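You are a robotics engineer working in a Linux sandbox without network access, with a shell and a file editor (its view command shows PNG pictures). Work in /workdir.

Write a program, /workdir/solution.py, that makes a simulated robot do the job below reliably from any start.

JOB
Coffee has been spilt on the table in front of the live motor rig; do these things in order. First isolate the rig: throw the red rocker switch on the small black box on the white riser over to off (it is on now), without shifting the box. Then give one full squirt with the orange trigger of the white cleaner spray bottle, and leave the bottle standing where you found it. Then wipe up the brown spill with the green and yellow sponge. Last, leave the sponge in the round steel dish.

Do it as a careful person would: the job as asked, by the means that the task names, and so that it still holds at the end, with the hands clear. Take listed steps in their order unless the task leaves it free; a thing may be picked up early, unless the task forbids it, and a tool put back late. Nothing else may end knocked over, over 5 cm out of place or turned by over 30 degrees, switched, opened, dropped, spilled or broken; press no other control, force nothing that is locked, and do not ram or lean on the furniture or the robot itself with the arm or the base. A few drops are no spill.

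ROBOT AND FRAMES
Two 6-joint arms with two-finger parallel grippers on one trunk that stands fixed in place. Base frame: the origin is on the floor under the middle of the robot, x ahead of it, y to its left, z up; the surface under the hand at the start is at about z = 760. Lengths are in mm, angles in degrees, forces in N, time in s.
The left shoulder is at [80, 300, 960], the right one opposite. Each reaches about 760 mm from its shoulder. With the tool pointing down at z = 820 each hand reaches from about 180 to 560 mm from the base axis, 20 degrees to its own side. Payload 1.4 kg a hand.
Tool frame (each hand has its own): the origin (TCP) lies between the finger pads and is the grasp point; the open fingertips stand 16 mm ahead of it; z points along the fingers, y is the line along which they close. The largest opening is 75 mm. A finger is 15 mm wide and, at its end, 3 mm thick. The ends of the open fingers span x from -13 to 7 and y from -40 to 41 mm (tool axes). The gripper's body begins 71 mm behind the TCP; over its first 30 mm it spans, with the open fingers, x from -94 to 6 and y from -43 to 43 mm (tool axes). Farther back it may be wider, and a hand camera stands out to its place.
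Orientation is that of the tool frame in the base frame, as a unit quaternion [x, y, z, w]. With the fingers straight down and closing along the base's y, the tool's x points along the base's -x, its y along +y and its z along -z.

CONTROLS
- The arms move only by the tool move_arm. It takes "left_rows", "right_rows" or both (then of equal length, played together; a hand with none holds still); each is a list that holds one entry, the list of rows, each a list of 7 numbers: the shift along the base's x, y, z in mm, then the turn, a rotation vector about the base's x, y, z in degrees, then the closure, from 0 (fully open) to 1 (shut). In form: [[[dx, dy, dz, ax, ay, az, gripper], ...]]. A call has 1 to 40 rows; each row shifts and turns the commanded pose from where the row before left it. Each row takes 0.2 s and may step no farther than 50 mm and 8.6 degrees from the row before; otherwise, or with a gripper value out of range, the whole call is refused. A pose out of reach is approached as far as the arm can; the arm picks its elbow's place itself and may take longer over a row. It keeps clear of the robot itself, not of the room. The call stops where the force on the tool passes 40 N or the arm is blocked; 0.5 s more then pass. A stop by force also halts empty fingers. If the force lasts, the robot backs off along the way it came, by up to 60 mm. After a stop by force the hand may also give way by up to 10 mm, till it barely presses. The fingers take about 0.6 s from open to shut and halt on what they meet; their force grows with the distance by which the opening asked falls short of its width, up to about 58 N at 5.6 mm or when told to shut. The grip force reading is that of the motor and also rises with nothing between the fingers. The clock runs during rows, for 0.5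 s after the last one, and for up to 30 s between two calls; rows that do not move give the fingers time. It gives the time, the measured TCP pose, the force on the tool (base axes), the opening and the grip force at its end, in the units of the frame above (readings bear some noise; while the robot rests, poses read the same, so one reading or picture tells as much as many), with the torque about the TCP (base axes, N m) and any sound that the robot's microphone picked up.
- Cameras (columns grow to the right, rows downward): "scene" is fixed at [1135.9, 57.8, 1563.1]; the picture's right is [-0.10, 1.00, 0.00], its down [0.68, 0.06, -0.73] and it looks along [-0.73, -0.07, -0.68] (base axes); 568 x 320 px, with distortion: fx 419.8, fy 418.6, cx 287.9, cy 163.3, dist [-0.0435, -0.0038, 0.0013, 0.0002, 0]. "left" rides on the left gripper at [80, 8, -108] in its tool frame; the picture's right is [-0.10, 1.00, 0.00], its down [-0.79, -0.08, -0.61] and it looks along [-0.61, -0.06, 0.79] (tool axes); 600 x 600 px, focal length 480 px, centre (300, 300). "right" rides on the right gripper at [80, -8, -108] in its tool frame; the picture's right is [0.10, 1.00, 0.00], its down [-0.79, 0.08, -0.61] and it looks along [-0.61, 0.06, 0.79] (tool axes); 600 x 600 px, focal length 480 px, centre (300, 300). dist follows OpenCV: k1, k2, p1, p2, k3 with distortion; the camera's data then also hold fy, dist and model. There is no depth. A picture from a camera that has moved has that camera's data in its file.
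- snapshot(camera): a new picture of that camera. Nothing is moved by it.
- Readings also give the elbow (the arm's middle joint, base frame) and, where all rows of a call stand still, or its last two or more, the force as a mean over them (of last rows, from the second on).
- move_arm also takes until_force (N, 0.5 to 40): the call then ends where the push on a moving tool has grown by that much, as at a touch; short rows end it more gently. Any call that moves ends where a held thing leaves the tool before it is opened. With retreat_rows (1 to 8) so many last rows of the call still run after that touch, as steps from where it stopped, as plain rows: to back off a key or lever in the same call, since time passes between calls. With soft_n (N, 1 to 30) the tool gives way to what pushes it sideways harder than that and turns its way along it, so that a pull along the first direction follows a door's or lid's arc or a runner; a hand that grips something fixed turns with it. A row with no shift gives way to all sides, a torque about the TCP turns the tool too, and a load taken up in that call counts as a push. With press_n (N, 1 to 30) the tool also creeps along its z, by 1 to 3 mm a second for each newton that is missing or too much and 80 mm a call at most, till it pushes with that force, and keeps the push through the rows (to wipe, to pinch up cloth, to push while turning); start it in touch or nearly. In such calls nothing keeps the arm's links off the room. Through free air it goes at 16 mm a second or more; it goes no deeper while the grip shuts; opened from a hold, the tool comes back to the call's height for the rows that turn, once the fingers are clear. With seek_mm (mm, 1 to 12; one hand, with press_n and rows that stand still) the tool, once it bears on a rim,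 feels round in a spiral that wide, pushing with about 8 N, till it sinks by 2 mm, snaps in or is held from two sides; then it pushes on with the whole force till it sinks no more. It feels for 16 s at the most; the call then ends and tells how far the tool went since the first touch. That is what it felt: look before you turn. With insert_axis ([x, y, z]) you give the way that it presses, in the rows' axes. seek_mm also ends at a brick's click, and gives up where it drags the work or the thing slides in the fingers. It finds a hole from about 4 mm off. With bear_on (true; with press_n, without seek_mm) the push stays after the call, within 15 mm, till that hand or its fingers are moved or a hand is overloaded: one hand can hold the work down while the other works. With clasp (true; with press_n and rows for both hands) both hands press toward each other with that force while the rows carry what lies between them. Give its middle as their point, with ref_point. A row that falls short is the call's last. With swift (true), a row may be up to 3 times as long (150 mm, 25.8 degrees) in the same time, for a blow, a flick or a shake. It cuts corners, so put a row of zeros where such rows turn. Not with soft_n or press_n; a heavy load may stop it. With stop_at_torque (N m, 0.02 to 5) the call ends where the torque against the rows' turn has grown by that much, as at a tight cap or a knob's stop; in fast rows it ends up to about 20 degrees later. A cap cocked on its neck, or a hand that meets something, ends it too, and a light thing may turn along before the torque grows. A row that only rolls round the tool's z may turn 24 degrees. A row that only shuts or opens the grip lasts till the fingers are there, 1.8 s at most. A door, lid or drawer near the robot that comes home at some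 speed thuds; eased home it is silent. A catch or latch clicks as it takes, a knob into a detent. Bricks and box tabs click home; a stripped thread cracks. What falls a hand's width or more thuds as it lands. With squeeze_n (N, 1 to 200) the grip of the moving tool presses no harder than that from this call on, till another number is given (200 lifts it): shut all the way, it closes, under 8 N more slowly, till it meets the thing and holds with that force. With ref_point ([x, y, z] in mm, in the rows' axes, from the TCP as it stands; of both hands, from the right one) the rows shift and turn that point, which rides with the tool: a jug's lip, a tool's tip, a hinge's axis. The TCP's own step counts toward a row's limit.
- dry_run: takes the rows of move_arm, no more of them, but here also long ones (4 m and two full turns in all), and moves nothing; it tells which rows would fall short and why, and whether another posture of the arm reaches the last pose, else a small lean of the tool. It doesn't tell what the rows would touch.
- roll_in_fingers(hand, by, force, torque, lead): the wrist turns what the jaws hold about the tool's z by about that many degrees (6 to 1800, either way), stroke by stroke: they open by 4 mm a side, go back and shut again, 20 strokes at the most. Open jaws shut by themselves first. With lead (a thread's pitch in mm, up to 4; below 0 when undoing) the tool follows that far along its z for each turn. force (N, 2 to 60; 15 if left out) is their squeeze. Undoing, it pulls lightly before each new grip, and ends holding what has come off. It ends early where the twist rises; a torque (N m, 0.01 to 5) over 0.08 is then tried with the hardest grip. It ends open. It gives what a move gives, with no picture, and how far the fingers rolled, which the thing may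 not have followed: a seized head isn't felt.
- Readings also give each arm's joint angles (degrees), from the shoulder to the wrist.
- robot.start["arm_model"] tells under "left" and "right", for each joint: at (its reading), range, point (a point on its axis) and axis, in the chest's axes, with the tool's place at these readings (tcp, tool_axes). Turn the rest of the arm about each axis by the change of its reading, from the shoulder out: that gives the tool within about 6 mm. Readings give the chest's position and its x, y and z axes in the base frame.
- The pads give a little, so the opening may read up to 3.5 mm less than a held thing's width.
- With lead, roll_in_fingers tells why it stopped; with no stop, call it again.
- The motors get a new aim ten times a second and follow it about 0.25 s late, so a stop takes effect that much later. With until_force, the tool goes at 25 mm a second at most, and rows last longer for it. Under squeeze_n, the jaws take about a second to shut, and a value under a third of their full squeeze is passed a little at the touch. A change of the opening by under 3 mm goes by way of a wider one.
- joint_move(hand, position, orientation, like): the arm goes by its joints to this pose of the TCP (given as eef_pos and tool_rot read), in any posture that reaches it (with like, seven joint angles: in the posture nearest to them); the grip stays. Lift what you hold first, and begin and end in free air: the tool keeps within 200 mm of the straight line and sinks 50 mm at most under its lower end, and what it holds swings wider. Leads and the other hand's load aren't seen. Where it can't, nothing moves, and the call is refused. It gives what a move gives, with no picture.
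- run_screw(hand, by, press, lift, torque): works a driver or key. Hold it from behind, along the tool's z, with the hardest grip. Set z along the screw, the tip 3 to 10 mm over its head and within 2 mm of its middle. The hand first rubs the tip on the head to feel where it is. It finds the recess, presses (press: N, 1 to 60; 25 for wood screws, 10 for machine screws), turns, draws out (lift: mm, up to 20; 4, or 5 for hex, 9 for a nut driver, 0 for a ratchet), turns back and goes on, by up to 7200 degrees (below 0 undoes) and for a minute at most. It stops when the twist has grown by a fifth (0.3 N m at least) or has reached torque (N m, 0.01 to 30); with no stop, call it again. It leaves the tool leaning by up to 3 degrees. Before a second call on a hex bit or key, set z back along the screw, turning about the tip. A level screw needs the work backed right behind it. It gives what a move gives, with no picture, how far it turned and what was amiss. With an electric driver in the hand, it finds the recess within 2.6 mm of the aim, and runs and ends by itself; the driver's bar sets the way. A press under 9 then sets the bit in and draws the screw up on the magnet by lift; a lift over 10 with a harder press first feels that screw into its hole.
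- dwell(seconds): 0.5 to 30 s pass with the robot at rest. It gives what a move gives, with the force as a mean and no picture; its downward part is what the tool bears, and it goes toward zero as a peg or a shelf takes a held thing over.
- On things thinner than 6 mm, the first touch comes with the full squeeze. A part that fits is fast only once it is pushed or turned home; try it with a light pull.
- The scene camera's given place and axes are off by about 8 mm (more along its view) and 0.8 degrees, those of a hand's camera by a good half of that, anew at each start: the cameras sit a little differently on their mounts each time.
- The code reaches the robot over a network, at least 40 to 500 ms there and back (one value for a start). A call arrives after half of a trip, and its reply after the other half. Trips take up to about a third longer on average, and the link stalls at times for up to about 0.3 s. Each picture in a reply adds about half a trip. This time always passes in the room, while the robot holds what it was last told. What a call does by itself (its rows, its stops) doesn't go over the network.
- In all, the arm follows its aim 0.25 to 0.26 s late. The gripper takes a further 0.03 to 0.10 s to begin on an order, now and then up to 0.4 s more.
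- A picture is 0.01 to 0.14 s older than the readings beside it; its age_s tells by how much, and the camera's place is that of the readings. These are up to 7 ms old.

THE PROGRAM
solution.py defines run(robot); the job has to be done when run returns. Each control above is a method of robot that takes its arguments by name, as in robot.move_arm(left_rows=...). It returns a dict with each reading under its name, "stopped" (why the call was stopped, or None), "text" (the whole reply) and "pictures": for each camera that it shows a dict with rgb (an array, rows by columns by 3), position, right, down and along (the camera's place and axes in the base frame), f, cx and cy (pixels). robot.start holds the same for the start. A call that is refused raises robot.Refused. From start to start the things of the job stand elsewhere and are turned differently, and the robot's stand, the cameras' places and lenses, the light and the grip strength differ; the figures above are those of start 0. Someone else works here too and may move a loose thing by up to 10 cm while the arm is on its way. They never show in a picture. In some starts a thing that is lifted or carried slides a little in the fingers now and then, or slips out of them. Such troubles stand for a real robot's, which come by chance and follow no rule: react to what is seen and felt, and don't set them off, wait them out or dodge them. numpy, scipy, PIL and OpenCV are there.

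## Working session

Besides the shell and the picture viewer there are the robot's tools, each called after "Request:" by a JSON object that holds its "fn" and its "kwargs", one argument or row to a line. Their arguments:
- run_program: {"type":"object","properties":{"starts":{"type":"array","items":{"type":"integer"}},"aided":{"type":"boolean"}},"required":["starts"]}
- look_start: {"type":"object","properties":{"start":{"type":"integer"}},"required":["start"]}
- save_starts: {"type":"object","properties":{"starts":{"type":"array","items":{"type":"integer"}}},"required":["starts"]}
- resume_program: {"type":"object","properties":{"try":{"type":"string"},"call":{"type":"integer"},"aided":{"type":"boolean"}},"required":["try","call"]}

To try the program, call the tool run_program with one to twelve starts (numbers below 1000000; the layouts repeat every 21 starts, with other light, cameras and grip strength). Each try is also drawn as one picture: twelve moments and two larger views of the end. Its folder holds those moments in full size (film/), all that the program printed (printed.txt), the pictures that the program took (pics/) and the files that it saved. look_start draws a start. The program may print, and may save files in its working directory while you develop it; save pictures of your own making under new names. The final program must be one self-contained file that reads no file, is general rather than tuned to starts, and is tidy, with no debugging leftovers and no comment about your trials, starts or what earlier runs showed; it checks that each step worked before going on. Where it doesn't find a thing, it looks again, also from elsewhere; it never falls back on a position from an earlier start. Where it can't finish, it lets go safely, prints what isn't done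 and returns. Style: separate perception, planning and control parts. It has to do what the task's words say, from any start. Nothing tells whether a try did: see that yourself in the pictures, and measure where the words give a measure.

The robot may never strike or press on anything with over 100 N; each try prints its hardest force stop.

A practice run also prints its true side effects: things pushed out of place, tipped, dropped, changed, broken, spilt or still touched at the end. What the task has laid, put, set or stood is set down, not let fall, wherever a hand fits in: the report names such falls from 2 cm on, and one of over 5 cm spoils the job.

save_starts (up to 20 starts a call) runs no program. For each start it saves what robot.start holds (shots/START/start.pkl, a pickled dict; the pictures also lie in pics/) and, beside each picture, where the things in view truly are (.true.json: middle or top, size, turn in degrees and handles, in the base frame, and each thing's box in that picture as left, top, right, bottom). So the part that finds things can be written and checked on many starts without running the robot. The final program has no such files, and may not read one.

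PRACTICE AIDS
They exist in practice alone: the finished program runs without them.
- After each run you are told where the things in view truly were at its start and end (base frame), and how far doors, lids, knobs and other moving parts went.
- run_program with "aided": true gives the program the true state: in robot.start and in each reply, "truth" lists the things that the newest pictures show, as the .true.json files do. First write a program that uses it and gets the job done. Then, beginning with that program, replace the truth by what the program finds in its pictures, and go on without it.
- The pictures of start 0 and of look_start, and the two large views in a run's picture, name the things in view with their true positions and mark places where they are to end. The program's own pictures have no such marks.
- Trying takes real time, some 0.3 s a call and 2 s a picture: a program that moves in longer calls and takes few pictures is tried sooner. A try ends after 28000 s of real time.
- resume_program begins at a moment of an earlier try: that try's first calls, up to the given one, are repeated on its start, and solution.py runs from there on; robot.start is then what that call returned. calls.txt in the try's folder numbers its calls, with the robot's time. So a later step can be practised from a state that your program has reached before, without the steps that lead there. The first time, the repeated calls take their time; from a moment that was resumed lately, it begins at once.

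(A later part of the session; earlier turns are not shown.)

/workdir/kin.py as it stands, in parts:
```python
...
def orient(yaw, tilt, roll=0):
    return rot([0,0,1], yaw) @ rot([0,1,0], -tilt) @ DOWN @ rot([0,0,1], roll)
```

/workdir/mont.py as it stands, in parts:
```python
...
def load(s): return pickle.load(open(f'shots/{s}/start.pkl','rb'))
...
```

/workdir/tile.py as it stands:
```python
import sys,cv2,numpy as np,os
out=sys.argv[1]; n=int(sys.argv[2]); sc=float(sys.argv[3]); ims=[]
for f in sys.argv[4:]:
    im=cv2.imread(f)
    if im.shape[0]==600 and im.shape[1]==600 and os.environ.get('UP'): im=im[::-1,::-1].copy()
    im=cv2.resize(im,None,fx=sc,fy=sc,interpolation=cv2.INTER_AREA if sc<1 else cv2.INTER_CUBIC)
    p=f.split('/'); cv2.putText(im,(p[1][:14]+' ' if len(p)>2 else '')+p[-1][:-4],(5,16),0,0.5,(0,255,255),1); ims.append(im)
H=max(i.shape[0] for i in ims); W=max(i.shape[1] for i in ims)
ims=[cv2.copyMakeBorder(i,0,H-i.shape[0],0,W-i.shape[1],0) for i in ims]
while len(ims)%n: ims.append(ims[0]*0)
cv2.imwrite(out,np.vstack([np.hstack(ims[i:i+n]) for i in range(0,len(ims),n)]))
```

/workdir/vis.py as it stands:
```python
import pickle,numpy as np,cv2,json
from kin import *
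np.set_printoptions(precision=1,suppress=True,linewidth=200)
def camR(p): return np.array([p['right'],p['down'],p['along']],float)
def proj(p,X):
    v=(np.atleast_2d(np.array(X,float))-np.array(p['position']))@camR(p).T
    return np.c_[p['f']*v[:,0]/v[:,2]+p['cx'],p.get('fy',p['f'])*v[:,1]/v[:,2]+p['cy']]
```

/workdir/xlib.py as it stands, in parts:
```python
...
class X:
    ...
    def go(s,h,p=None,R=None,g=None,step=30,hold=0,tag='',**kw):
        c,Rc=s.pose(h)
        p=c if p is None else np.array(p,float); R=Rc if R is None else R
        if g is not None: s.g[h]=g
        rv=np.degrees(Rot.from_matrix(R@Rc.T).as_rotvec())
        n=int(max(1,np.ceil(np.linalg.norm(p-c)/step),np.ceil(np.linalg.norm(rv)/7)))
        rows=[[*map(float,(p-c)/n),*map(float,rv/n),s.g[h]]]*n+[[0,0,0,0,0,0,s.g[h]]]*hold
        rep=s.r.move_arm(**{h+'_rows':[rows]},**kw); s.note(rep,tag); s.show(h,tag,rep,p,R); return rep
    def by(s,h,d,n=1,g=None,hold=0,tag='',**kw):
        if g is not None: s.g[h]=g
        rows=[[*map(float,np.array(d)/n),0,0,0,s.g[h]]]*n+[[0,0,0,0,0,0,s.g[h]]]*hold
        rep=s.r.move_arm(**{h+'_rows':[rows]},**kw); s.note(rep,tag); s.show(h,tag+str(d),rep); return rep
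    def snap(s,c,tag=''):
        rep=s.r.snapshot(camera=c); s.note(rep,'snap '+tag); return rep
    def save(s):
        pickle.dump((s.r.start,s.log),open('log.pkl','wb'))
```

View /workdir/mine/t.png

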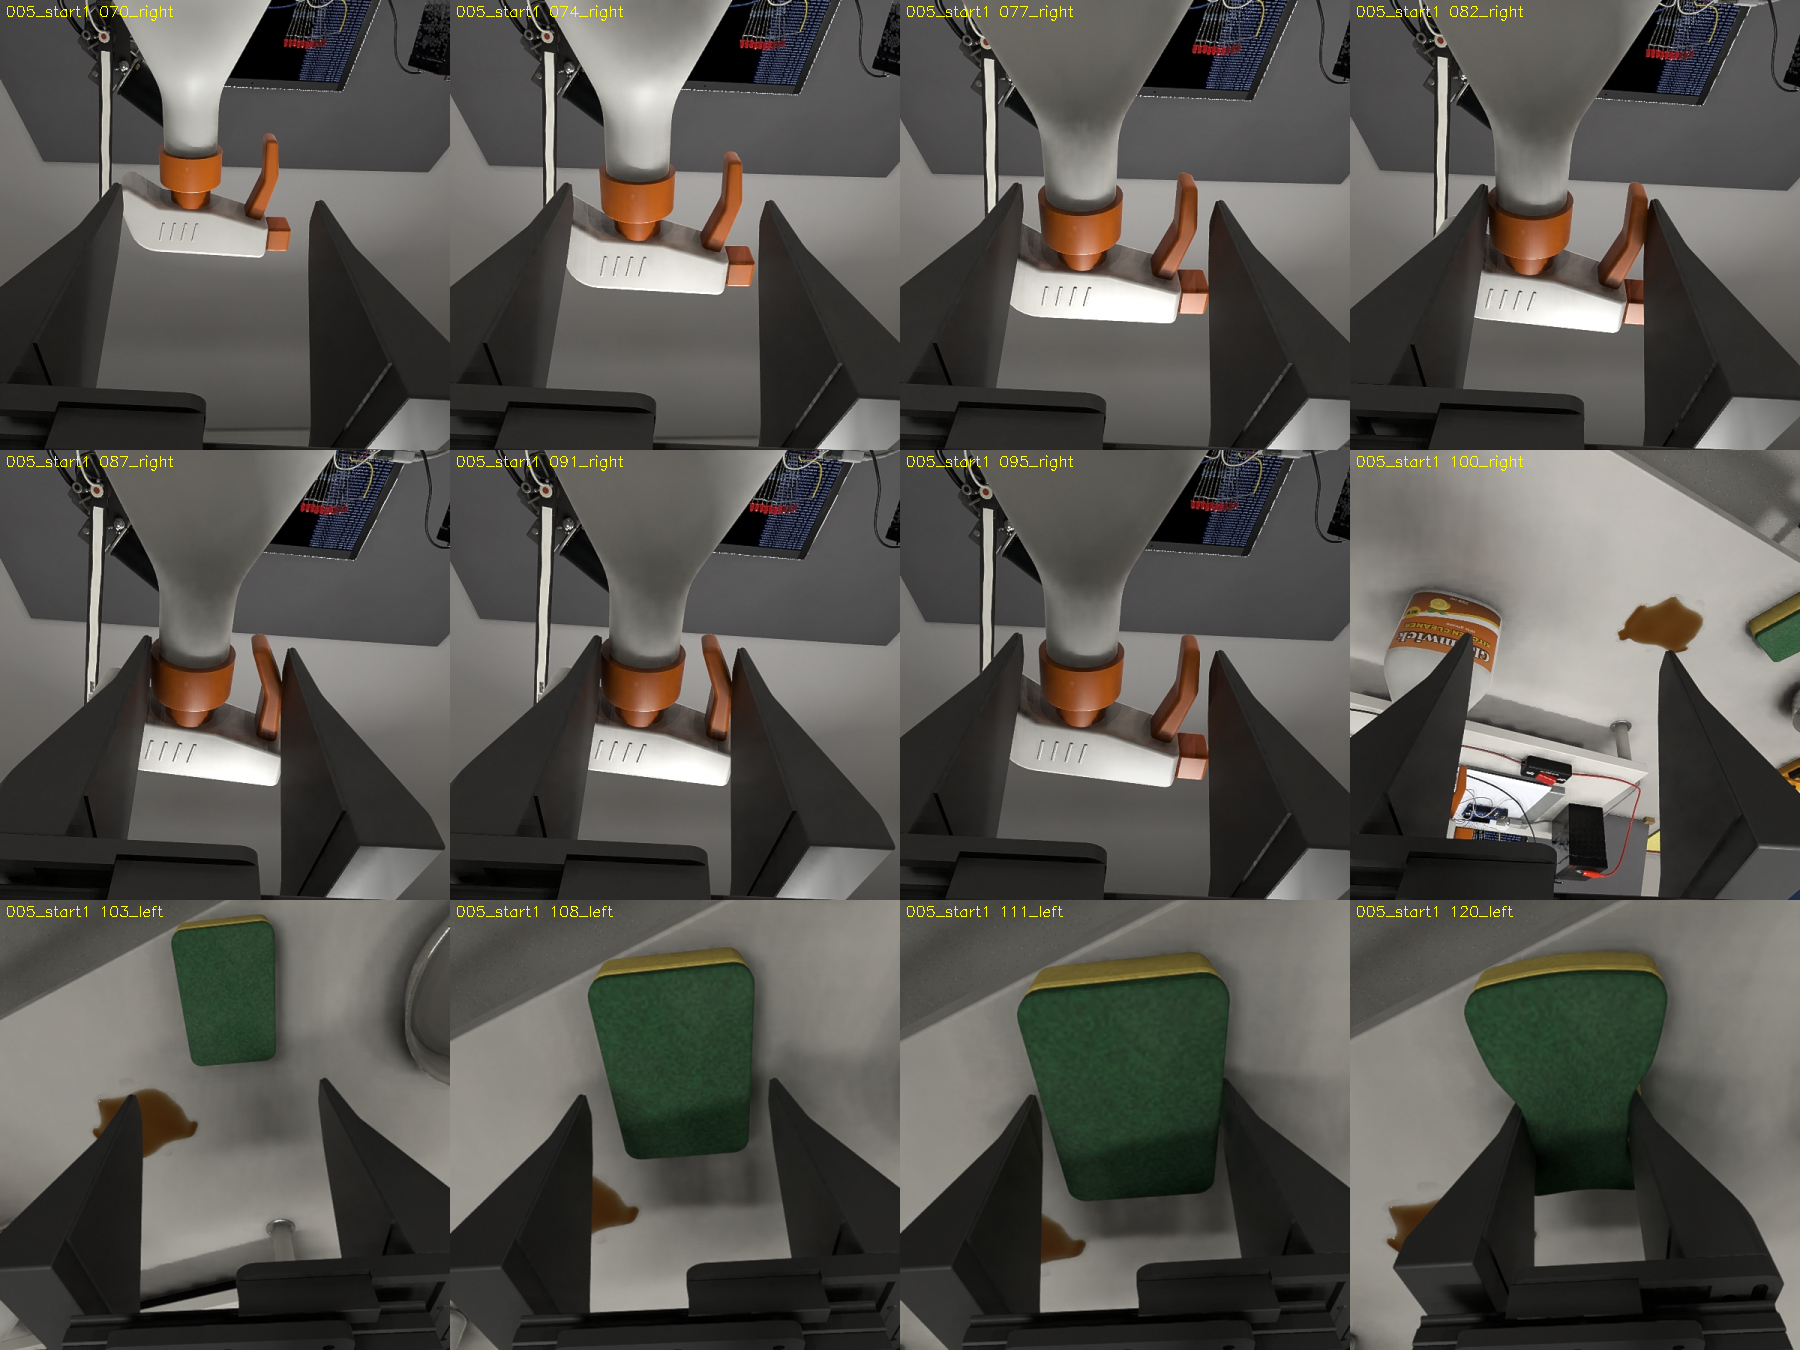

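```bash
cd /workdir; grep -n " 8[0-3]\.[0-9] s" runs/005_start1/calls.txt; python3 - <<'E'
from vis import *
for s in range(21):
    d=pickle.load(open(f'shots/{s}/start.pkl','rb')); p=d['pictures']['scene']
    hsv=cv2.cvtColor(p['rgb'],cv2.COLOR_RGB2HSV); m=(hsv[...,0]>8)&(hsv[...,0]<20)&(hsv[...,1]>130)&(hsv[...,2]>40)
    v,u=np.nonzero(m); un=cv2.undistortPoints(np.c_[u,v].astype(float)[:,None],np.array([[p['f'],0,p['cx']],[0,p['fy'],p['cy']],[0,0,1]]),p['dist'])[:,0]
    r=np.c_[un,np.ones(len(un))]@camR(p); X=p['position']+r*((760-p['position'][2])/r[:,2])[:,None]
    T={t['name']:t for t in json.load(open(f'shots/{s}/pics/000_scene.true.json'))['things']}; b=np.array(T['kitchen cleaner spray']['centre'])
    k=np.hypot(*(X[:,:2]-b[:2]-[-90,230]).T)<80
    if k.sum()>20: print(s,X[k].mean(0)[:2],X[k].mean(0)[:2]-b[:2],np.ptp(X[k],axis=0)[:2],end=' | ')
E
cat > x4.py <<'E'
def run(robot):
    x=X(robot)
    try: body(x)
    finally: x.save()
def body(x):
    x.snap('scene')
    def rep():
        x.snap('left'); x.snap('right'); s=x.T['sponge']; print('   ',s['centre'],s['top_z'],np.array(s['corners']).ravel())
    x.by('left',[-4,2,-5]); 
    x.by('left',[0,0,0],g=1,hold=2,squeeze_n=12); rep()
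    x.by('left',[0,0,50],3); rep()
    R=orient(-35,0)
    x.go('left',[410,75,830],R,tag='over'); rep()
    x.by('left',[0,0,-60],12,until_force=4); rep()
    x.by('left',[0,-170,0],12,press_n=5); rep()
    x.by('left',[0,0,50],3); 
    x.go('left',[400,120,850],R,tag='over'); rep()
E
cat kin.py xlib.py x4.py > solution.py
```

```text
93:93 80.3 s move_arm
94:94 81.2 s move_arm
95:95 81.3 s snapshot
96:96 82.9 s move_arm
97:97 83.1 s snapshot
0 [468.5 -53.5] [-81.5 233.5] [79.1 96.6] | 1 [400.6  -5. ] [-99.4 232. ] [71.7 90. ] | 2 [426.8  -9. ] [-73.2 228. ] [76.4 90.5] | 3 [440.2  49.4] [-59.8 236.4] [74.4 94.1] | 4 [415.2  13.8] [-84.8 250.8] [74.3 91.9] | 5 [408.5  -4. ] [-91.5 233. ] [73.6 87.7] | 6 [401.1 -32.6] [-98.9 254.4] [79.  94.7] | 7 [408.1   6.4] [-91.9 243.4] [72.8 93.2] | 8 [482.4  58.6] [-67.6 245.6] [48.6 58.1] | 9 [469.6 -19.7] [-80.4 217.3] [78.8 96.5] | 10 [351.7 -60.8] [-98.3 226.2] [80.  97.4] | 11 [418.    5.1] [-82.  242.1] [60.5 51. ] | 12 [410.3  -4.5] [-89.7 232.5] [79.3 97.1] | 13 [454.5  52.4] [-95.5 239.4] [71.7 87.4] | 14 [425.   71.6] [-75.  258.6] [37.6 92.8] | 15 [457.7  32. ] [-92.3 219. ] [72.2 85.4] | 16 [392.3 -41.3] [-107.7  245.7] [76.8 96. ] | 17 [351.2  26.2] [-98.8 213.2] [78.5 97. ] | 18 [359.4  16.2] [-90.6 253.2] [69.4 83.9] | 19 [406.4 -46.3] [-93.6 240.7] [78.  93.4] | 20 [368.2 -23. ] [-81.8 265. ] [71.8 85.9] | 
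```

Request:
{"fn": "resume_program", "kwargs": {
  "try": "005_start1",
  "call": 97,
  "aided": true
}}

```text
start 1: the program ran to its end; ended at 100 s after 21 calls; force stops 0; side effects: sponge is still touched; sponge was laid on the spill, not wiped over it; picture: runs/006_start1/film.png
truly, at the start (base frame, mm): red motor switch middle [638.0, -60.0, 878.0], turned to 12.0 degrees (shut -12.0, open 12.0); kitchen cleaner spray trigger middle [500.0, -201.0, 985.0], turned to -0.0 degrees (shut 0.0, open 20.0); sponge middle [323.0, 134.0, 776.0]; steel parts dish middle [393.0, 315.0, 781.0], turned 179.0 degrees; kitchen cleaner spray middle [500.0, -237.0, 895.0], turned -90.0 degrees; orange cell tester middle [620.0, 500.0, 775.0], turned -90.0 degrees; marker pen middle [700.0, 410.0, 769.0], turned -10.0 degrees; red battery lead middle [693.0, 100.0, 880.0]; red supply lead middle [650.0, -200.0, 861.0]; black test lead middle [669.0, -293.0, 871.0]; white sensor cable middle [711.0, -347.0, 872.0]; black switch box middle [638.0, -60.0, 865.0], turned -90.0 degrees; black crocodile clip middle [717.0, -245.0, 886.0], turned -90.0 degrees; red crocodile clip middle [759.0, 72.0, 963.0], turned -85.0 degrees; yellow battery cell middle [790.0, 461.0, 771.0], turned 0.0 degrees; yellow pointer middle [737.0, -190.0, 901.0], turned to 97.0 degrees (shut 0.0, open 140.0)
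truly, at the end (base frame, mm): red motor switch middle [639.0, -60.0, 878.0], turned to 11.9 degrees (shut -12.0, open 12.0); kitchen cleaner spray trigger middle [495.0, -201.0, 985.0], turned to -0.0 degrees (shut 0.0, open 20.0); sponge middle [393.0, 120.0, 825.0]; steel parts dish middle [393.0, 315.0, 781.0], turned 179.0 degrees; kitchen cleaner spray middle [499.0, -238.0, 895.0], turned -84.0 degrees; red battery lead middle [693.0, 100.0, 880.0]; black switch box middle [639.0, -60.0, 865.0], turned -90.0 degrees; red crocodile clip middle [759.0, 72.0, 963.0], turned -85.0 degrees; red supply lead middle [650.0, -199.0, 861.0]; lead battery middle [793.0, 69.0, 908.0], turned -85.0 degrees; black battery lead middle [751.0, -77.0, 895.0]; black test lead middle [669.0, -293.0, 871.0]; marker pen middle [700.0, 410.0, 769.0], turned -10.0 degrees; loose-ended white wire middle [754.0, -124.0, 880.0]; grey usb cable middle [840.0, 139.0, 801.0]; orange cell tester middle [620.0, 500.0, 775.0], turned -90.0 degrees
truly, parts that move: red motor switch turns from -12 (shut) to 12 (open) degrees: 12 at the start, 11.9 to 12 on the way, 11.9 at the end; kitchen cleaner spray trigger turns from 0 (shut) to 20 (open) degrees: -0 at the start, -0 to 20 on the way, -0 at the end; yellow pointer turns from 0 (shut) to 140 (open) degrees: 97 at the start, 97 to 97 on the way, 97 at the end
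[-4, 2, -5] l t 84.3 p [322.2 134.2 784.4] F [2.0, -1.0, 1.2] gap 75.1 0.0 
[0, 0, 0] l t 88.2 p [322.1 134.5 784.4] F [1.9, -0.8, 0.7] gap 44.7 6.8 
    [323.0, 133.0, 776.0] 792.0 [373. 148. 764. 291. 177. 763. 271. 119. 763. 353.  90. 764.]
[0, 0, 50] l t 90.0 p [320.2 136.6 828.7] F [0.4, 0.4, -1.8] gap 41.9 7.3 
    [321.0, 134.0, 818.0] 835.0 [371. 150. 805. 290. 178. 807. 269. 120. 807. 350.  91. 805.]
over l t 92.0 p [411.1  75.  837.9] err [1.1 0.  7.9] [-0.7 -0.8  0.4] F [-7.3, 5.2, -0.2] gap 41.9 8.1 
    [412.0, 74.0, 827.0] 844.0 [465.  76. 815. 394. 124. 815. 359.  73. 815. 429.  24. 815.]
[0, 0, -60] l t 93.7 p [410.4  75.5 834.8] F [-3.3, 3.6, -0.8] gap 41.9 7.9 {'stopped': "stopped in row 2 (left hand): the force on the tool changed by as much as was asked; the commanded pose now lies on the row's line, as far along as the tool got", 'stopped in row 2 (left hand)': "the force on the tool changed by as much as was asked; the commanded pose now lies on the row's line, as far along as the tool got"}
    [411.0, 74.0, 824.0] 841.0 [464.  76. 812. 393. 125. 812. 358.  74. 812. 428.  24. 812.]
[0, -170, 0] l t 96.5 p [414.2 -38.7 819.5] F [-1.0, 0.7, 1.5] gap 41.9 7.9 {'left hand out of reach, approached as far as the arm can': "row 8 (row 8: the arm can't take that pose from this posture; short by 1.0 mm and 0.0 degrees)"}
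    [417.0, -42.0, 808.0] 826.0 [470. -41. 797. 400.   8. 795. 364. -42. 796. 433. -92. 797.]
[0, 0, 50] l t 97.9 p [414.5 -39.1 820. ] F [0.9, 0.4, 0.6] gap 41.9 7.8 {'left hand out of reach, approached as far as the arm can': "row 1 (row 1: the arm can't take that pose from this posture; short by 18.0 mm and 0.0 degrees)"}
over l t 99.8 p [393.3 121.9 835.8] err [ -6.7   1.9 -14.2] [1.  1.4 0.1] F [5.4, -5.0, -0.2] gap 41.9 6.9 
    [393.0, 120.0, 825.0] 843.0 [445. 121. 811. 375. 170. 815. 339. 120. 815. 409.  70. 811.]
```

```bash
cd /workdir; grep -n " 9[0-3]\.[0-9] s" runs/006_start1/calls.txt; cat > x4.py <<'E'
def run(robot):
    x=X(robot)
    try: body(x)
    finally: x.save()
def body(x):
    x.g['left']=1
    x.snap('scene')
    def rep():
        x.snap('left'); x.snap('right'); s=x.T['sponge']; print('   ',s['centre'],s['top_z'],np.array(s['corners']).ravel())
    x.go('right',[240,-290,1000],orient(50,15),tag='park')
    R=orient(0,0)
    x.go('left',[400,90,830],R,tag='over'); rep()
    x.go('left',[400,90,800],R,tag='over')
    for k in range(5): x.by('left',[0,0,-7],hold=2)
    rep()
    x.by('left',[0,-90,0],6); rep()
    x.by('left',[0,-80,0],6); rep()
    x.by('left',[0,0,70],3); 
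    x.go('left',[400,120,850],R,tag='over'); rep()
E
cat kin.py xlib.py x4.py > solution.py
```

```text
103:103 90.0 s move_arm
104:104 90.2 s snapshot
105:105 90.5 s snapshot
106:106 92.0 s move_arm
107:107 92.2 s snapshot
108:108 92.5 s snapshot
109:109 93.7 s move_arm
110:110 93.9 s snapshot
```

Request:
{"fn": "resume_program", "kwargs": {
  "try": "006_start1",
  "call": 105,
  "aided": true
}}

```text
start 1: the program ran to its end; ended at 111 s after 23 calls; force stops 0; side effects: sponge is still touched; picture: runs/007_start1/film.png
truly, at the start (base frame, mm): red motor switch middle [638.0, -60.0, 878.0], turned to 12.0 degrees (shut -12.0, open 12.0); kitchen cleaner spray trigger middle [500.0, -201.0, 985.0], turned to -0.0 degrees (shut 0.0, open 20.0); sponge middle [323.0, 134.0, 776.0]; steel parts dish middle [393.0, 315.0, 781.0], turned 179.0 degrees; kitchen cleaner spray middle [500.0, -237.0, 895.0], turned -90.0 degrees; orange cell tester middle [620.0, 500.0, 775.0], turned -90.0 degrees; marker pen middle [700.0, 410.0, 769.0], turned -10.0 degrees; red battery lead middle [693.0, 100.0, 880.0]; red supply lead middle [650.0, -200.0, 861.0]; black test lead middle [669.0, -293.0, 871.0]; white sensor cable middle [711.0, -347.0, 872.0]; black switch box middle [638.0, -60.0, 865.0], turned -90.0 degrees; black crocodile clip middle [717.0, -245.0, 886.0], turned -90.0 degrees; red crocodile clip middle [759.0, 72.0, 963.0], turned -85.0 degrees; yellow battery cell middle [790.0, 461.0, 771.0], turned 0.0 degrees; yellow pointer middle [737.0, -190.0, 901.0], turned to 97.0 degrees (shut 0.0, open 140.0)
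truly, at the end (base frame, mm): red motor switch middle [639.0, -60.0, 878.0], turned to 11.9 degrees (shut -12.0, open 12.0); kitchen cleaner spray trigger middle [495.0, -201.0, 985.0], turned to -0.0 degrees (shut 0.0, open 20.0); sponge middle [398.0, 115.0, 827.0]; steel parts dish middle [393.0, 315.0, 781.0], turned 179.0 degrees; red battery lead middle [693.0, 100.0, 880.0]; black switch box middle [639.0, -60.0, 865.0], turned -90.0 degrees; kitchen cleaner spray middle [499.0, -238.0, 895.0], turned -84.0 degrees; red crocodile clip middle [759.0, 72.0, 963.0], turned -85.0 degrees; red supply lead middle [650.0, -199.0, 861.0]; lead battery middle [793.0, 69.0, 908.0], turned -85.0 degrees; black battery lead middle [751.0, -77.0, 895.0]; marker pen middle [700.0, 410.0, 769.0], turned -10.0 degrees; loose-ended white wire middle [754.0, -124.0, 880.0]; grey usb cable middle [840.0, 139.0, 801.0]; black test lead middle [669.0, -293.0, 871.0]
truly, parts that move: red motor switch turns from -12 (shut) to 12 (open) degrees: 12 at the start, 11.9 to 12 on the way, 11.9 at the end; kitchen cleaner spray trigger turns from 0 (shut) to 20 (open) degrees: -0 at the start, -0 to -0 on the way, -0 at the end; yellow pointer turns from 0 (shut) to 140 (open) degrees: 97 at the start, 97 to 97 on the way, 97 at the end
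park r t 92.4 p [ 241. -289. 1001.] err [1. 1. 1.] [-0.1 -0.4 -0. ] F [2.8, 2.3, 3.2] gap 74.5 0.0 
over l t 94.0 p [400.1  86.9 835.9] err [ 0.1 -3.1  5.9] [-0.5 -0.9 -0.2] F [-9.5, 3.7, -0.6] gap 42.0 7.4 
    [401.0, 84.0, 826.0] 843.0 [443.  52. 815. 443. 115. 813. 357. 116. 839. 357.  53. 814.]
over l t 95.6 p [402.6  87.6 804.8] err [ 2.6 -2.4  4.8] [-0.1 -0.2  0.1] F [3.2, -1.4, 0.8] gap 42.0 7.5 
[0, 0, -7] l t 96.9 p [402.3  88.  797.8] F [0.0, 0.3, 1.2] gap 42.0 7.5 
[0, 0, -7] l t 98.2 p [402.3  87.7 791.1] F [0.3, -1.2, 2.2] gap 42.0 6.7 
[0, 0, -7] l t 99.4 p [402.5  88.  785.6] F [-0.3, -1.1, 2.7] gap 42.1 7.9 
[0, 0, -7] l t 100.7 p [402.7  88.  784. ] F [-1.6, 0.7, 4.2] gap 42.1 7.7 
[0, 0, -7] l t 102.0 p [402.6  87.9 782.5] F [-1.3, -0.5, 7.6] gap 42.2 9.0 
    [403.0, 86.0, 776.0] 792.0 [445.  55. 764. 446. 116. 763. 359. 117. 763. 359.  56. 764.]
[0, -90, 0] l t 104.4 p [401.8  26.1 781.9] F [-5.1, 8.1, 7.2] gap 41.9 8.5 
    [404.0, 30.0, 776.0] 794.0 [448.   1. 786. 446.  62. 765. 360.  60. 765. 361.  -3. 789.]
[0, -80, 0] l t 106.8 p [405.9 -55.4 783.2] F [-0.4, 3.1, 6.4] gap 41.9 7.9 {'left hand out of reach, approached as far as the arm can': "row 6 (row 6: the arm can't take that pose from this posture; short by 7.0 mm and 0.0 degrees)"}
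    [410.0, -55.0, 776.0] 793.0 [454. -83. 787. 452. -23. 765. 366. -24. 764. 367. -87. 789.]
[0, 0, 70] l t 108.4 p [400.9 -67.1 793.4] F [-2.1, 2.9, 1.6] gap 42.3 7.6 {'left hand out of reach, approached as far as the arm can': "row 2 (row 2: the arm can't take that pose from this posture; short by 25.0 mm and 0.0 degrees)"}
over l t 110.7 p [398.6 116.9 837.2] err [ -1.4  -3.1 -12.8] [0.5 1.3 0.2] F [-1.0, -0.9, -0.8] gap 42.3 7.6 
    [398.0, 115.0, 827.0] 844.0 [440.  83. 813. 440. 146. 813. 355. 146. 815. 355.  83. 816.]
```

```bash
cd /workdir; P=runs/007_start1/pics; F=($(ls $P/*_right.png)); L=($(ls $P/*_left.png)); python3 tile.py mine/t.png 4 0.65 ${F[-5]} ${F[-3]} ${F[-2]} ${F[-1]} ${L[-5]} ${L[-3]} ${L[-2]} ${L[-1]}; python3 - <<'E'
from vis import *
s,l=pickle.load(open('runs/007_start1/log.pkl','rb'))
for tag,rep,d in l:
    if not tag.startswith('snap'): print(tag,d['left_eef_pos'],d['left_joint angles'],d['left_elbow'])
E
```

```text
start [320.5, 136.4, 828.8] [30.6, 26.2, 0.0, 108.2, 46.3, 90.1, 11.6] [179.4, 230.6, 1196.1]
park [320.5, 136.2, 828.9] [30.6, 26.2, 0.0, 108.2, 46.3, 90.1, 11.6] [179.0, 230.1, 1197.2]
over [400.1, 86.9, 835.9] [29.0, 41.7, 0.0, 80.6, 56.6, 90.0, 28.8] [227.8, 203.6, 1155.3]
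over [402.6, 87.6, 804.8] [28.8, 45.6, 0.0, 81.5, 52.7, 90.0, 28.9] [241.8, 196.7, 1144.0]
 [402.3, 88.0, 797.8] [28.8, 46.0, 0.0, 82.3, 51.4, 90.0, 28.9] [244.1, 200.8, 1142.7]
 [402.3, 87.7, 791.1] [28.8, 46.7, 0.0, 82.8, 50.2, 90.0, 28.9] [247.8, 200.3, 1141.6]
 [402.5, 88.0, 785.6] [28.7, 47.2, 0.0, 83.2, 49.2, 90.0, 28.9] [245.4, 198.3, 1138.3]
 [402.7, 88.0, 784.0] [28.7, 47.4, 0.0, 83.2, 49.0, 89.9, 28.9] [249.0, 199.4, 1139.9]
 [402.6, 87.9, 782.5] [28.7, 47.6, 0.0, 83.3, 48.8, 89.9, 28.9] [249.7, 193.8, 1139.3]
 [401.8, 26.1, 781.9] [36.3, 58.5, 0.0, 63.1, 61.4, 92.7, 36.8] [257.5, 155.0, 1097.5]
 [405.9, -55.4, 783.2] [43.0, 81.8, 0.0, 16.0, 83.4, 92.0, 43.4] [266.7, 112.1, 998.8]
 [400.9, -67.1, 793.4] [43.7, 80.5, 0.0, 16.4, 83.0, 90.3, 43.9] [262.4, 104.9, 1003.5]
over [398.6, 116.9, 837.2] [25.5, 40.5, 0.0, 82.8, 57.9, 89.8, 25.7] [234.5, 217.9, 1159.8]
```

View /workdir/mine/t.png

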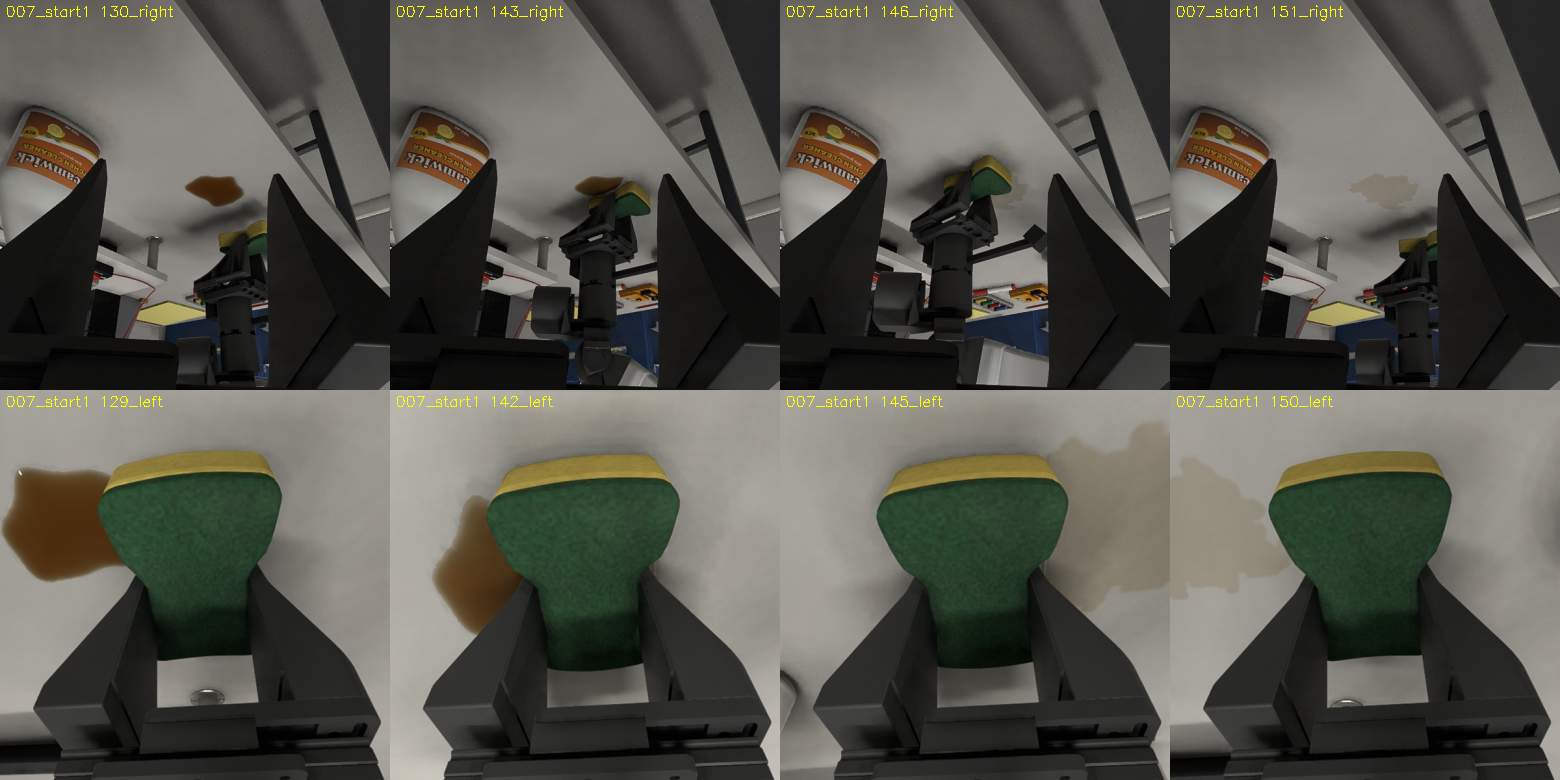

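```bash
cd /workdir; mkdir -p src; cat > src/00_head.py <<'E'
"""Isolate the rig, give one squirt of cleaner, wipe up the spill, leave the sponge in the dish.

The file has four parts: perception (pictures to places), planning (places to poses that the arms
can take), control (poses to rows) and the job itself. Units are mm, degrees and N; vectors are in
the base frame unless they are said to be in a tool's or a thing's own frame.
"""
from dataclasses import dataclass, field
from itertools import product

import cv2
import numpy as np
from scipy.ndimage import map_coordinates
from scipy.optimize import least_squares
from scipy.spatial.transform import Rotation

SIDES = ("left", "right")
TABLE_Z = 760.0
FULL_GAP = 75.0
X_AXIS, Y_AXIS, UP = np.eye(3)


class Trouble(Exception):
    """A step can't be done or confirmed."""


def turn(rotvec):
    """Rotation matrix of a rotation vector in degrees."""
    return cv2.Rodrigues(np.radians(np.asarray(rotvec, float)))[0]


def rotvec_of(matrix):
    return Rotation.from_matrix(matrix).as_rotvec(degrees=True)


def heading(yaw):
    return np.array([np.cos(np.radians(yaw)), np.sin(np.radians(yaw)), 0.0])


def yaw_of(vector):
    return float(np.degrees(np.arctan2(vector[1], vector[0])))


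def wrap(angle, period=360.0):
    return (angle + period / 2) % period - period / 2


def flat_distance(a, b):
    return float(np.hypot(a[0] - b[0], a[1] - b[1]))

E
cat > src/10_camera.py <<'E'

# ======================================================================================
# Perception: cameras
# ======================================================================================

# Outline of one finger in the tool frame, with y counted outward from the finger's pad.
FINGER_APEX = np.array([6.0, 1.5, 14.9])
FINGER_OUTER = np.array([[6.0, 2.5, 13.6], [7.2, 6.1, -13.6], [7.5, 23.0, -57.0]])
FINGER_INNER = np.array([[5.2, 0.0, 16.0], [-5.0, 0.0, 16.0], [-25.4, 0.0, -10.0], [-56.0, 0.0, -50.0]])
PALM_EDGE = np.array([[4.0, -70.0, -58.0], [4.0, 70.0, -58.0]])


def on_finger(points, sign, gap):
    """Tool-frame places of outline points on the finger at the +y (sign 1) or -y (sign -1) side."""
    return (np.atleast_2d(points) + [0.0, gap / 2, 0.0]) * [1.0, sign, 1.0]


@dataclass
class Mount:
    """A hand camera's place, and its right, down and along axes (rows), in the tool frame."""
    place: np.ndarray
    axes: np.ndarray


class View:
    """A picture with its camera, which rides on a tool or (tool pose None) is fixed in the room.

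    A tool's true turn differs from the one read by some degrees: `lean` is that difference as a
    rotation vector, and `slip` a small difference in place.
    """

    def __init__(self, picture, tool_pose=None, mount=None, gap=FULL_GAP):
        self.rgb = np.asarray(picture["rgb"])
        self.focal = np.array([picture["f"], picture.get("fy", picture["f"])], float)
        self.middle = np.array([picture["cx"], picture["cy"]], float)
        if picture.get("dist") is not None:
            lens = np.array([[self.focal[0], 0, self.middle[0]], [0, self.focal[1], self.middle[1]], [0, 0, 1]])
            self.rgb = cv2.undistort(self.rgb, lens, np.asarray(picture["dist"], float))
        place = np.asarray(picture["position"], float)
        axes = np.array([picture[name] for name in ("right", "down", "along")], float)
        axes = Rotation.from_matrix(axes).as_matrix()
        self.on_hand = tool_pose is not None
        self.tcp, self.rot = tool_pose if self.on_hand else (place, np.eye(3))
        self.mount = mount or Mount((place - self.tcp) @ self.rot, axes @ self.rot)
        self.gap = gap
        self.lean = np.zeros(3)
        self.clear = self._clear_pixels()
        self.colours = Colours(self.rgb, self.clear)

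    def _pixels(self, in_camera):
        return in_camera[:, :2] / np.maximum(in_camera[:, 2:], 1.0) * self.focal + self.middle

    def project_tool(self, points, mount=None):
        mount = mount or self.mount
        return self._pixels((np.atleast_2d(points) - mount.place) @ mount.axes.T)

    def project(self, points, lean=None, slip=0.0):
        rot = turn(self.lean if lean is None else lean) @ self.rot
        return self.project_tool((np.atleast_2d(points) - self.tcp - slip) @ rot)

    @property
    def eye(self):
        return self.tcp + turn(self.lean) @ self.rot @ self.mount.place

    def rays(self, pixels):
        """Directions through these pixels, each of unit depth."""
        flat = (np.atleast_2d(pixels) - self.middle) / self.focal
        return np.c_[flat, np.ones(len(flat))] @ self.mount.axes @ (turn(self.lean) @ self.rot).T

    def on_level(self, pixels, z):
        """Where the rays through these pixels meet the level z (far off for rays that don't)."""
        rays, eye = self.rays(pixels), self.eye
        return eye + rays * ((z - eye[2]) / np.minimum(rays[:, 2], -1e-3))[:, None]

    def sample(self, image, pixels):
        return map_coordinates(image, [pixels[..., 1], pixels[..., 0]], order=1, mode="constant", cval=0.0)

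    def sees(self, pixels):
        return self.sample(self.clear, pixels) > 0.99

    def _clear_pixels(self):
        """1 where the picture shows the room, 0 where the hand is in the way."""
        clear = np.ones(self.rgb.shape[:2], np.uint8)
        if self.on_hand:
            parts = [np.vstack([PALM_EDGE, PALM_EDGE - [0.0, 0.0, 30.0]])]
            for sign in (-1, 1):
                for outline in ([FINGER_APEX, *FINGER_OUTER[:2], *FINGER_INNER[:3]],
                                [*FINGER_OUTER[1:], FINGER_OUTER[2] - [0, 0, 15], *FINGER_INNER[2:]]):
                    parts.append(on_finger(np.array(outline), sign, self.gap))
            for part in parts:
                cv2.fillConvexPoly(clear, cv2.convexHull(self.project_tool(part).round().astype(np.int32)), 0)
            clear = cv2.erode(clear, np.ones((7, 7), np.uint8))
        return clear.astype(np.float32)


def calibrate_mount(views):
    """The hand camera's true seat, from where the open fingers show in these views; None if unsure."""
    view, nominal = views[0], views[0].mount
    shade = np.mean([np.log(v.rgb.max(axis=2) + 8.0) for v in views], axis=0).astype(np.float32)
    apexes, found = [], []
    for sign in (-1, 1):
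        outer = view.project_tool(on_finger([FINGER_OUTER[0], FINGER_OUTER[1]], sign, view.gap))
        inner = view.project_tool(on_finger(FINGER_INNER[:3], sign, view.gap))
        inner[2] = inner[1] + 0.4 * (inner[2] - inner[1])
        edges = [(outer[1], outer[0]), (outer[0], inner[0]), (inner[0], inner[1]), (inner[1], inner[2])]
        points, normals = [], []
        for a, b in edges:
            length = np.linalg.norm(b - a)
            along = (b - a) / length
            for step in np.arange(1.0, length, 2.0):
                points.append(a + along * step)
                normals.append(-sign * np.array([along[1], -along[0]]))
        points, normals = np.array(points), np.array(normals)
        best = np.zeros(2)
        for span, pitch in ((48.0, 1.5), (2.0, 0.25)):
            steps = np.arange(-span, span + 0.01, pitch)
            shifts = best + np.array(list(product(steps, steps)))
            at = points + shifts[:, None]
            contrast = view.sample(shade, at + 1.5 * normals) - view.sample(shade, at - 1.5 * normals)
            score = np.clip(contrast, -0.3, 1.2).mean(axis=1)
            best = shifts[np.argmax(score)]
        if score.max() < 0.3:
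            return None
        apexes.append(on_finger(FINGER_APEX, sign, view.gap)[0])
        found.append(view.project_tool(apexes[-1])[0] + best)

    def mount_at(x):
        return Mount(nominal.place + x[:3], turn(x[3:]) @ nominal.axes)

    def misfit(x):
        return np.r_[(view.project_tool(apexes, mount_at(x)) - found).ravel() / 0.5, x[:3] / 3.0, x[3:] / 0.4]

    fit = least_squares(misfit, np.zeros(6))
    return mount_at(fit.x) if np.abs(fit.fun).max() < 5.0 else None


def ramp(value, low, high):
    return np.clip((value - low) / (high - low), 0.0, 1.0)


class Colours:
    """How well each pixel matches the colours of the job's things (0 to 1), with the cast taken out."""

    def __init__(self, rgb, clear):
        smooth = cv2.GaussianBlur(rgb.astype(np.float32), (0, 0), 0.7) + 1.0
        pixels = smooth[clear > 0][::7]
        top, bottom = pixels.max(axis=1), pixels.min(axis=1)
        grey = pixels[(bottom > 0.68 * top) & (top >= np.percentile(top, 50)) & (top < 250)]
        white = np.median(grey, axis=0) if len(grey) > 50 else np.full(3, 150.0)
        red, green, blue = np.moveaxis(smooth / (white / white.mean()), 2, 0)
        self.level = white.mean()
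        self.value = np.maximum(np.maximum(red, green), blue)
        self.light = (red + green + blue) / 3
        lit = ramp(self.value, 14.0, 30.0)
        redness = (red - np.maximum(green, blue)) / self.value
        self.warmth = (red - blue) / self.value
        hue = (green - blue) / np.maximum(red - blue, 1.0)
        self.red = lit * ramp(redness, 0.2, 0.5) * ramp(hue, 0.22, 0.12)
        self.orange = lit * ramp(self.warmth, 0.25, 0.6) * ramp(hue, 0.08, 0.16) * ramp(hue, 0.56, 0.46)
        self.brown = lit * ramp(self.warmth, 0.2, 0.45) * ramp(hue, 0.2, 0.3) * ramp(hue, 0.72, 0.62)
        self.yellow = lit * ramp(self.warmth, 0.25, 0.5) * ramp(hue, 0.55, 0.68) * ramp(hue, 1.25, 1.1)
        self.green = ramp(self.value, 8.0, 18.0) * ramp((green - np.maximum(red, blue)) / self.value, 0.04, 0.24)
        self.black = ramp(self.value / self.level, 0.55, 0.25) * (1.0 - self.red)

E
cat > dev.py <<'E'
import glob,pickle,json,sys
exec(''.join(open(f).read() for f in sorted(glob.glob('/workdir/src/*.py'))))
np.set_printoptions(precision=1,suppress=True,linewidth=200)
def rpose(d,h): return np.array(d[h+'_eef_pos'],float),Rotation.from_quat(d[h+'_tool_rot']).as_matrix()
def shot(s): return pickle.load(open(f'/workdir/shots/{s}/start.pkl','rb'))
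def truth(s): return {t['name']:t for t in json.load(open(f'/workdir/shots/{s}/pics/000_scene.true.json'))['things']}
def xviews(run,h,start):
    s,l=pickle.load(open(glob.glob(f'/workdir/runs/{run}*/log.pkl')[0],'rb')); d0=shot(start)
    m=calibrate_mount([View(d0['pictures'][h],rpose(d0,h))]); out=[]; d=dict(s)
    for e in l:
        d={**d,**e[1]}
        if h in e[1].get('pictures',{}) and e[0]!='start': out.append(View(e[1]['pictures'][h],rpose(d,h),m,d[h+'_finger_gap']))
    return out
def tile(ims,n,out='/workdir/mine/t.png',sc=1):
    H=max(i.shape[0] for i in ims); W=max(i.shape[1] for i in ims)
    ims=[cv2.copyMakeBorder(np.ascontiguousarray(i),0,H-i.shape[0],0,W-i.shape[1],0) for i in ims]
    while len(ims)%n: ims.append(ims[0]*0)
    im=np.vstack([np.hstack(ims[i:i+n]) for i in range(0,len(ims),n)])
    cv2.imwrite(out,cv2.resize(im,None,fx=sc,fy=sc,interpolation=cv2.INTER_AREA)[:,:,::-1])
E
python3 - <<'E'
from dev import *
for h in SIDES:
    o=[]
    for s in range(40):
        d=shot(s); v=View(d['pictures'][h],rpose(d,h)); m=calibrate_mount([v])
        if m is None: print(h,s,'none'); continue
        o.append(np.r_[m.place-v.mount.place,rotvec_of(m.axes@v.mount.axes.T)])
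    o=np.array(o); print(h,o.mean(0),o.std(0),np.abs(o).max(0))
V=xviews('004','right',1)
ims=[]
for v in (V[0],V[4],V[16]):
    im=v.rgb.copy(); im[cv2.Canny((v.clear*255).astype(np.uint8),50,100)>0]=(0,255,255); ims.append(im)
for v in (V[0],V[4],V[16]):
    c=v.colours; ims.append((255*np.clip(np.dstack([c.red+c.orange,c.green+.5*c.orange+c.yellow,.5*c.black+c.brown*(1-c.orange)]),0,1)).astype(np.uint8))
tile(ims,3,sc=.8)
E
```

```text
left [-0.7 -0.2  0.5  0.   0.  -0.1] [3.7 2.6 4.1 0.1 0.2 0.7] [ 7.7  7.  12.3  0.3  0.4  1.8]
right [-0.9  0.  -0.5  0.  -0.   0.3] [4.  2.5 4.6 0.1 0.2 0.5] [10.9  5.5  9.1  0.3  0.3  1.2]
```

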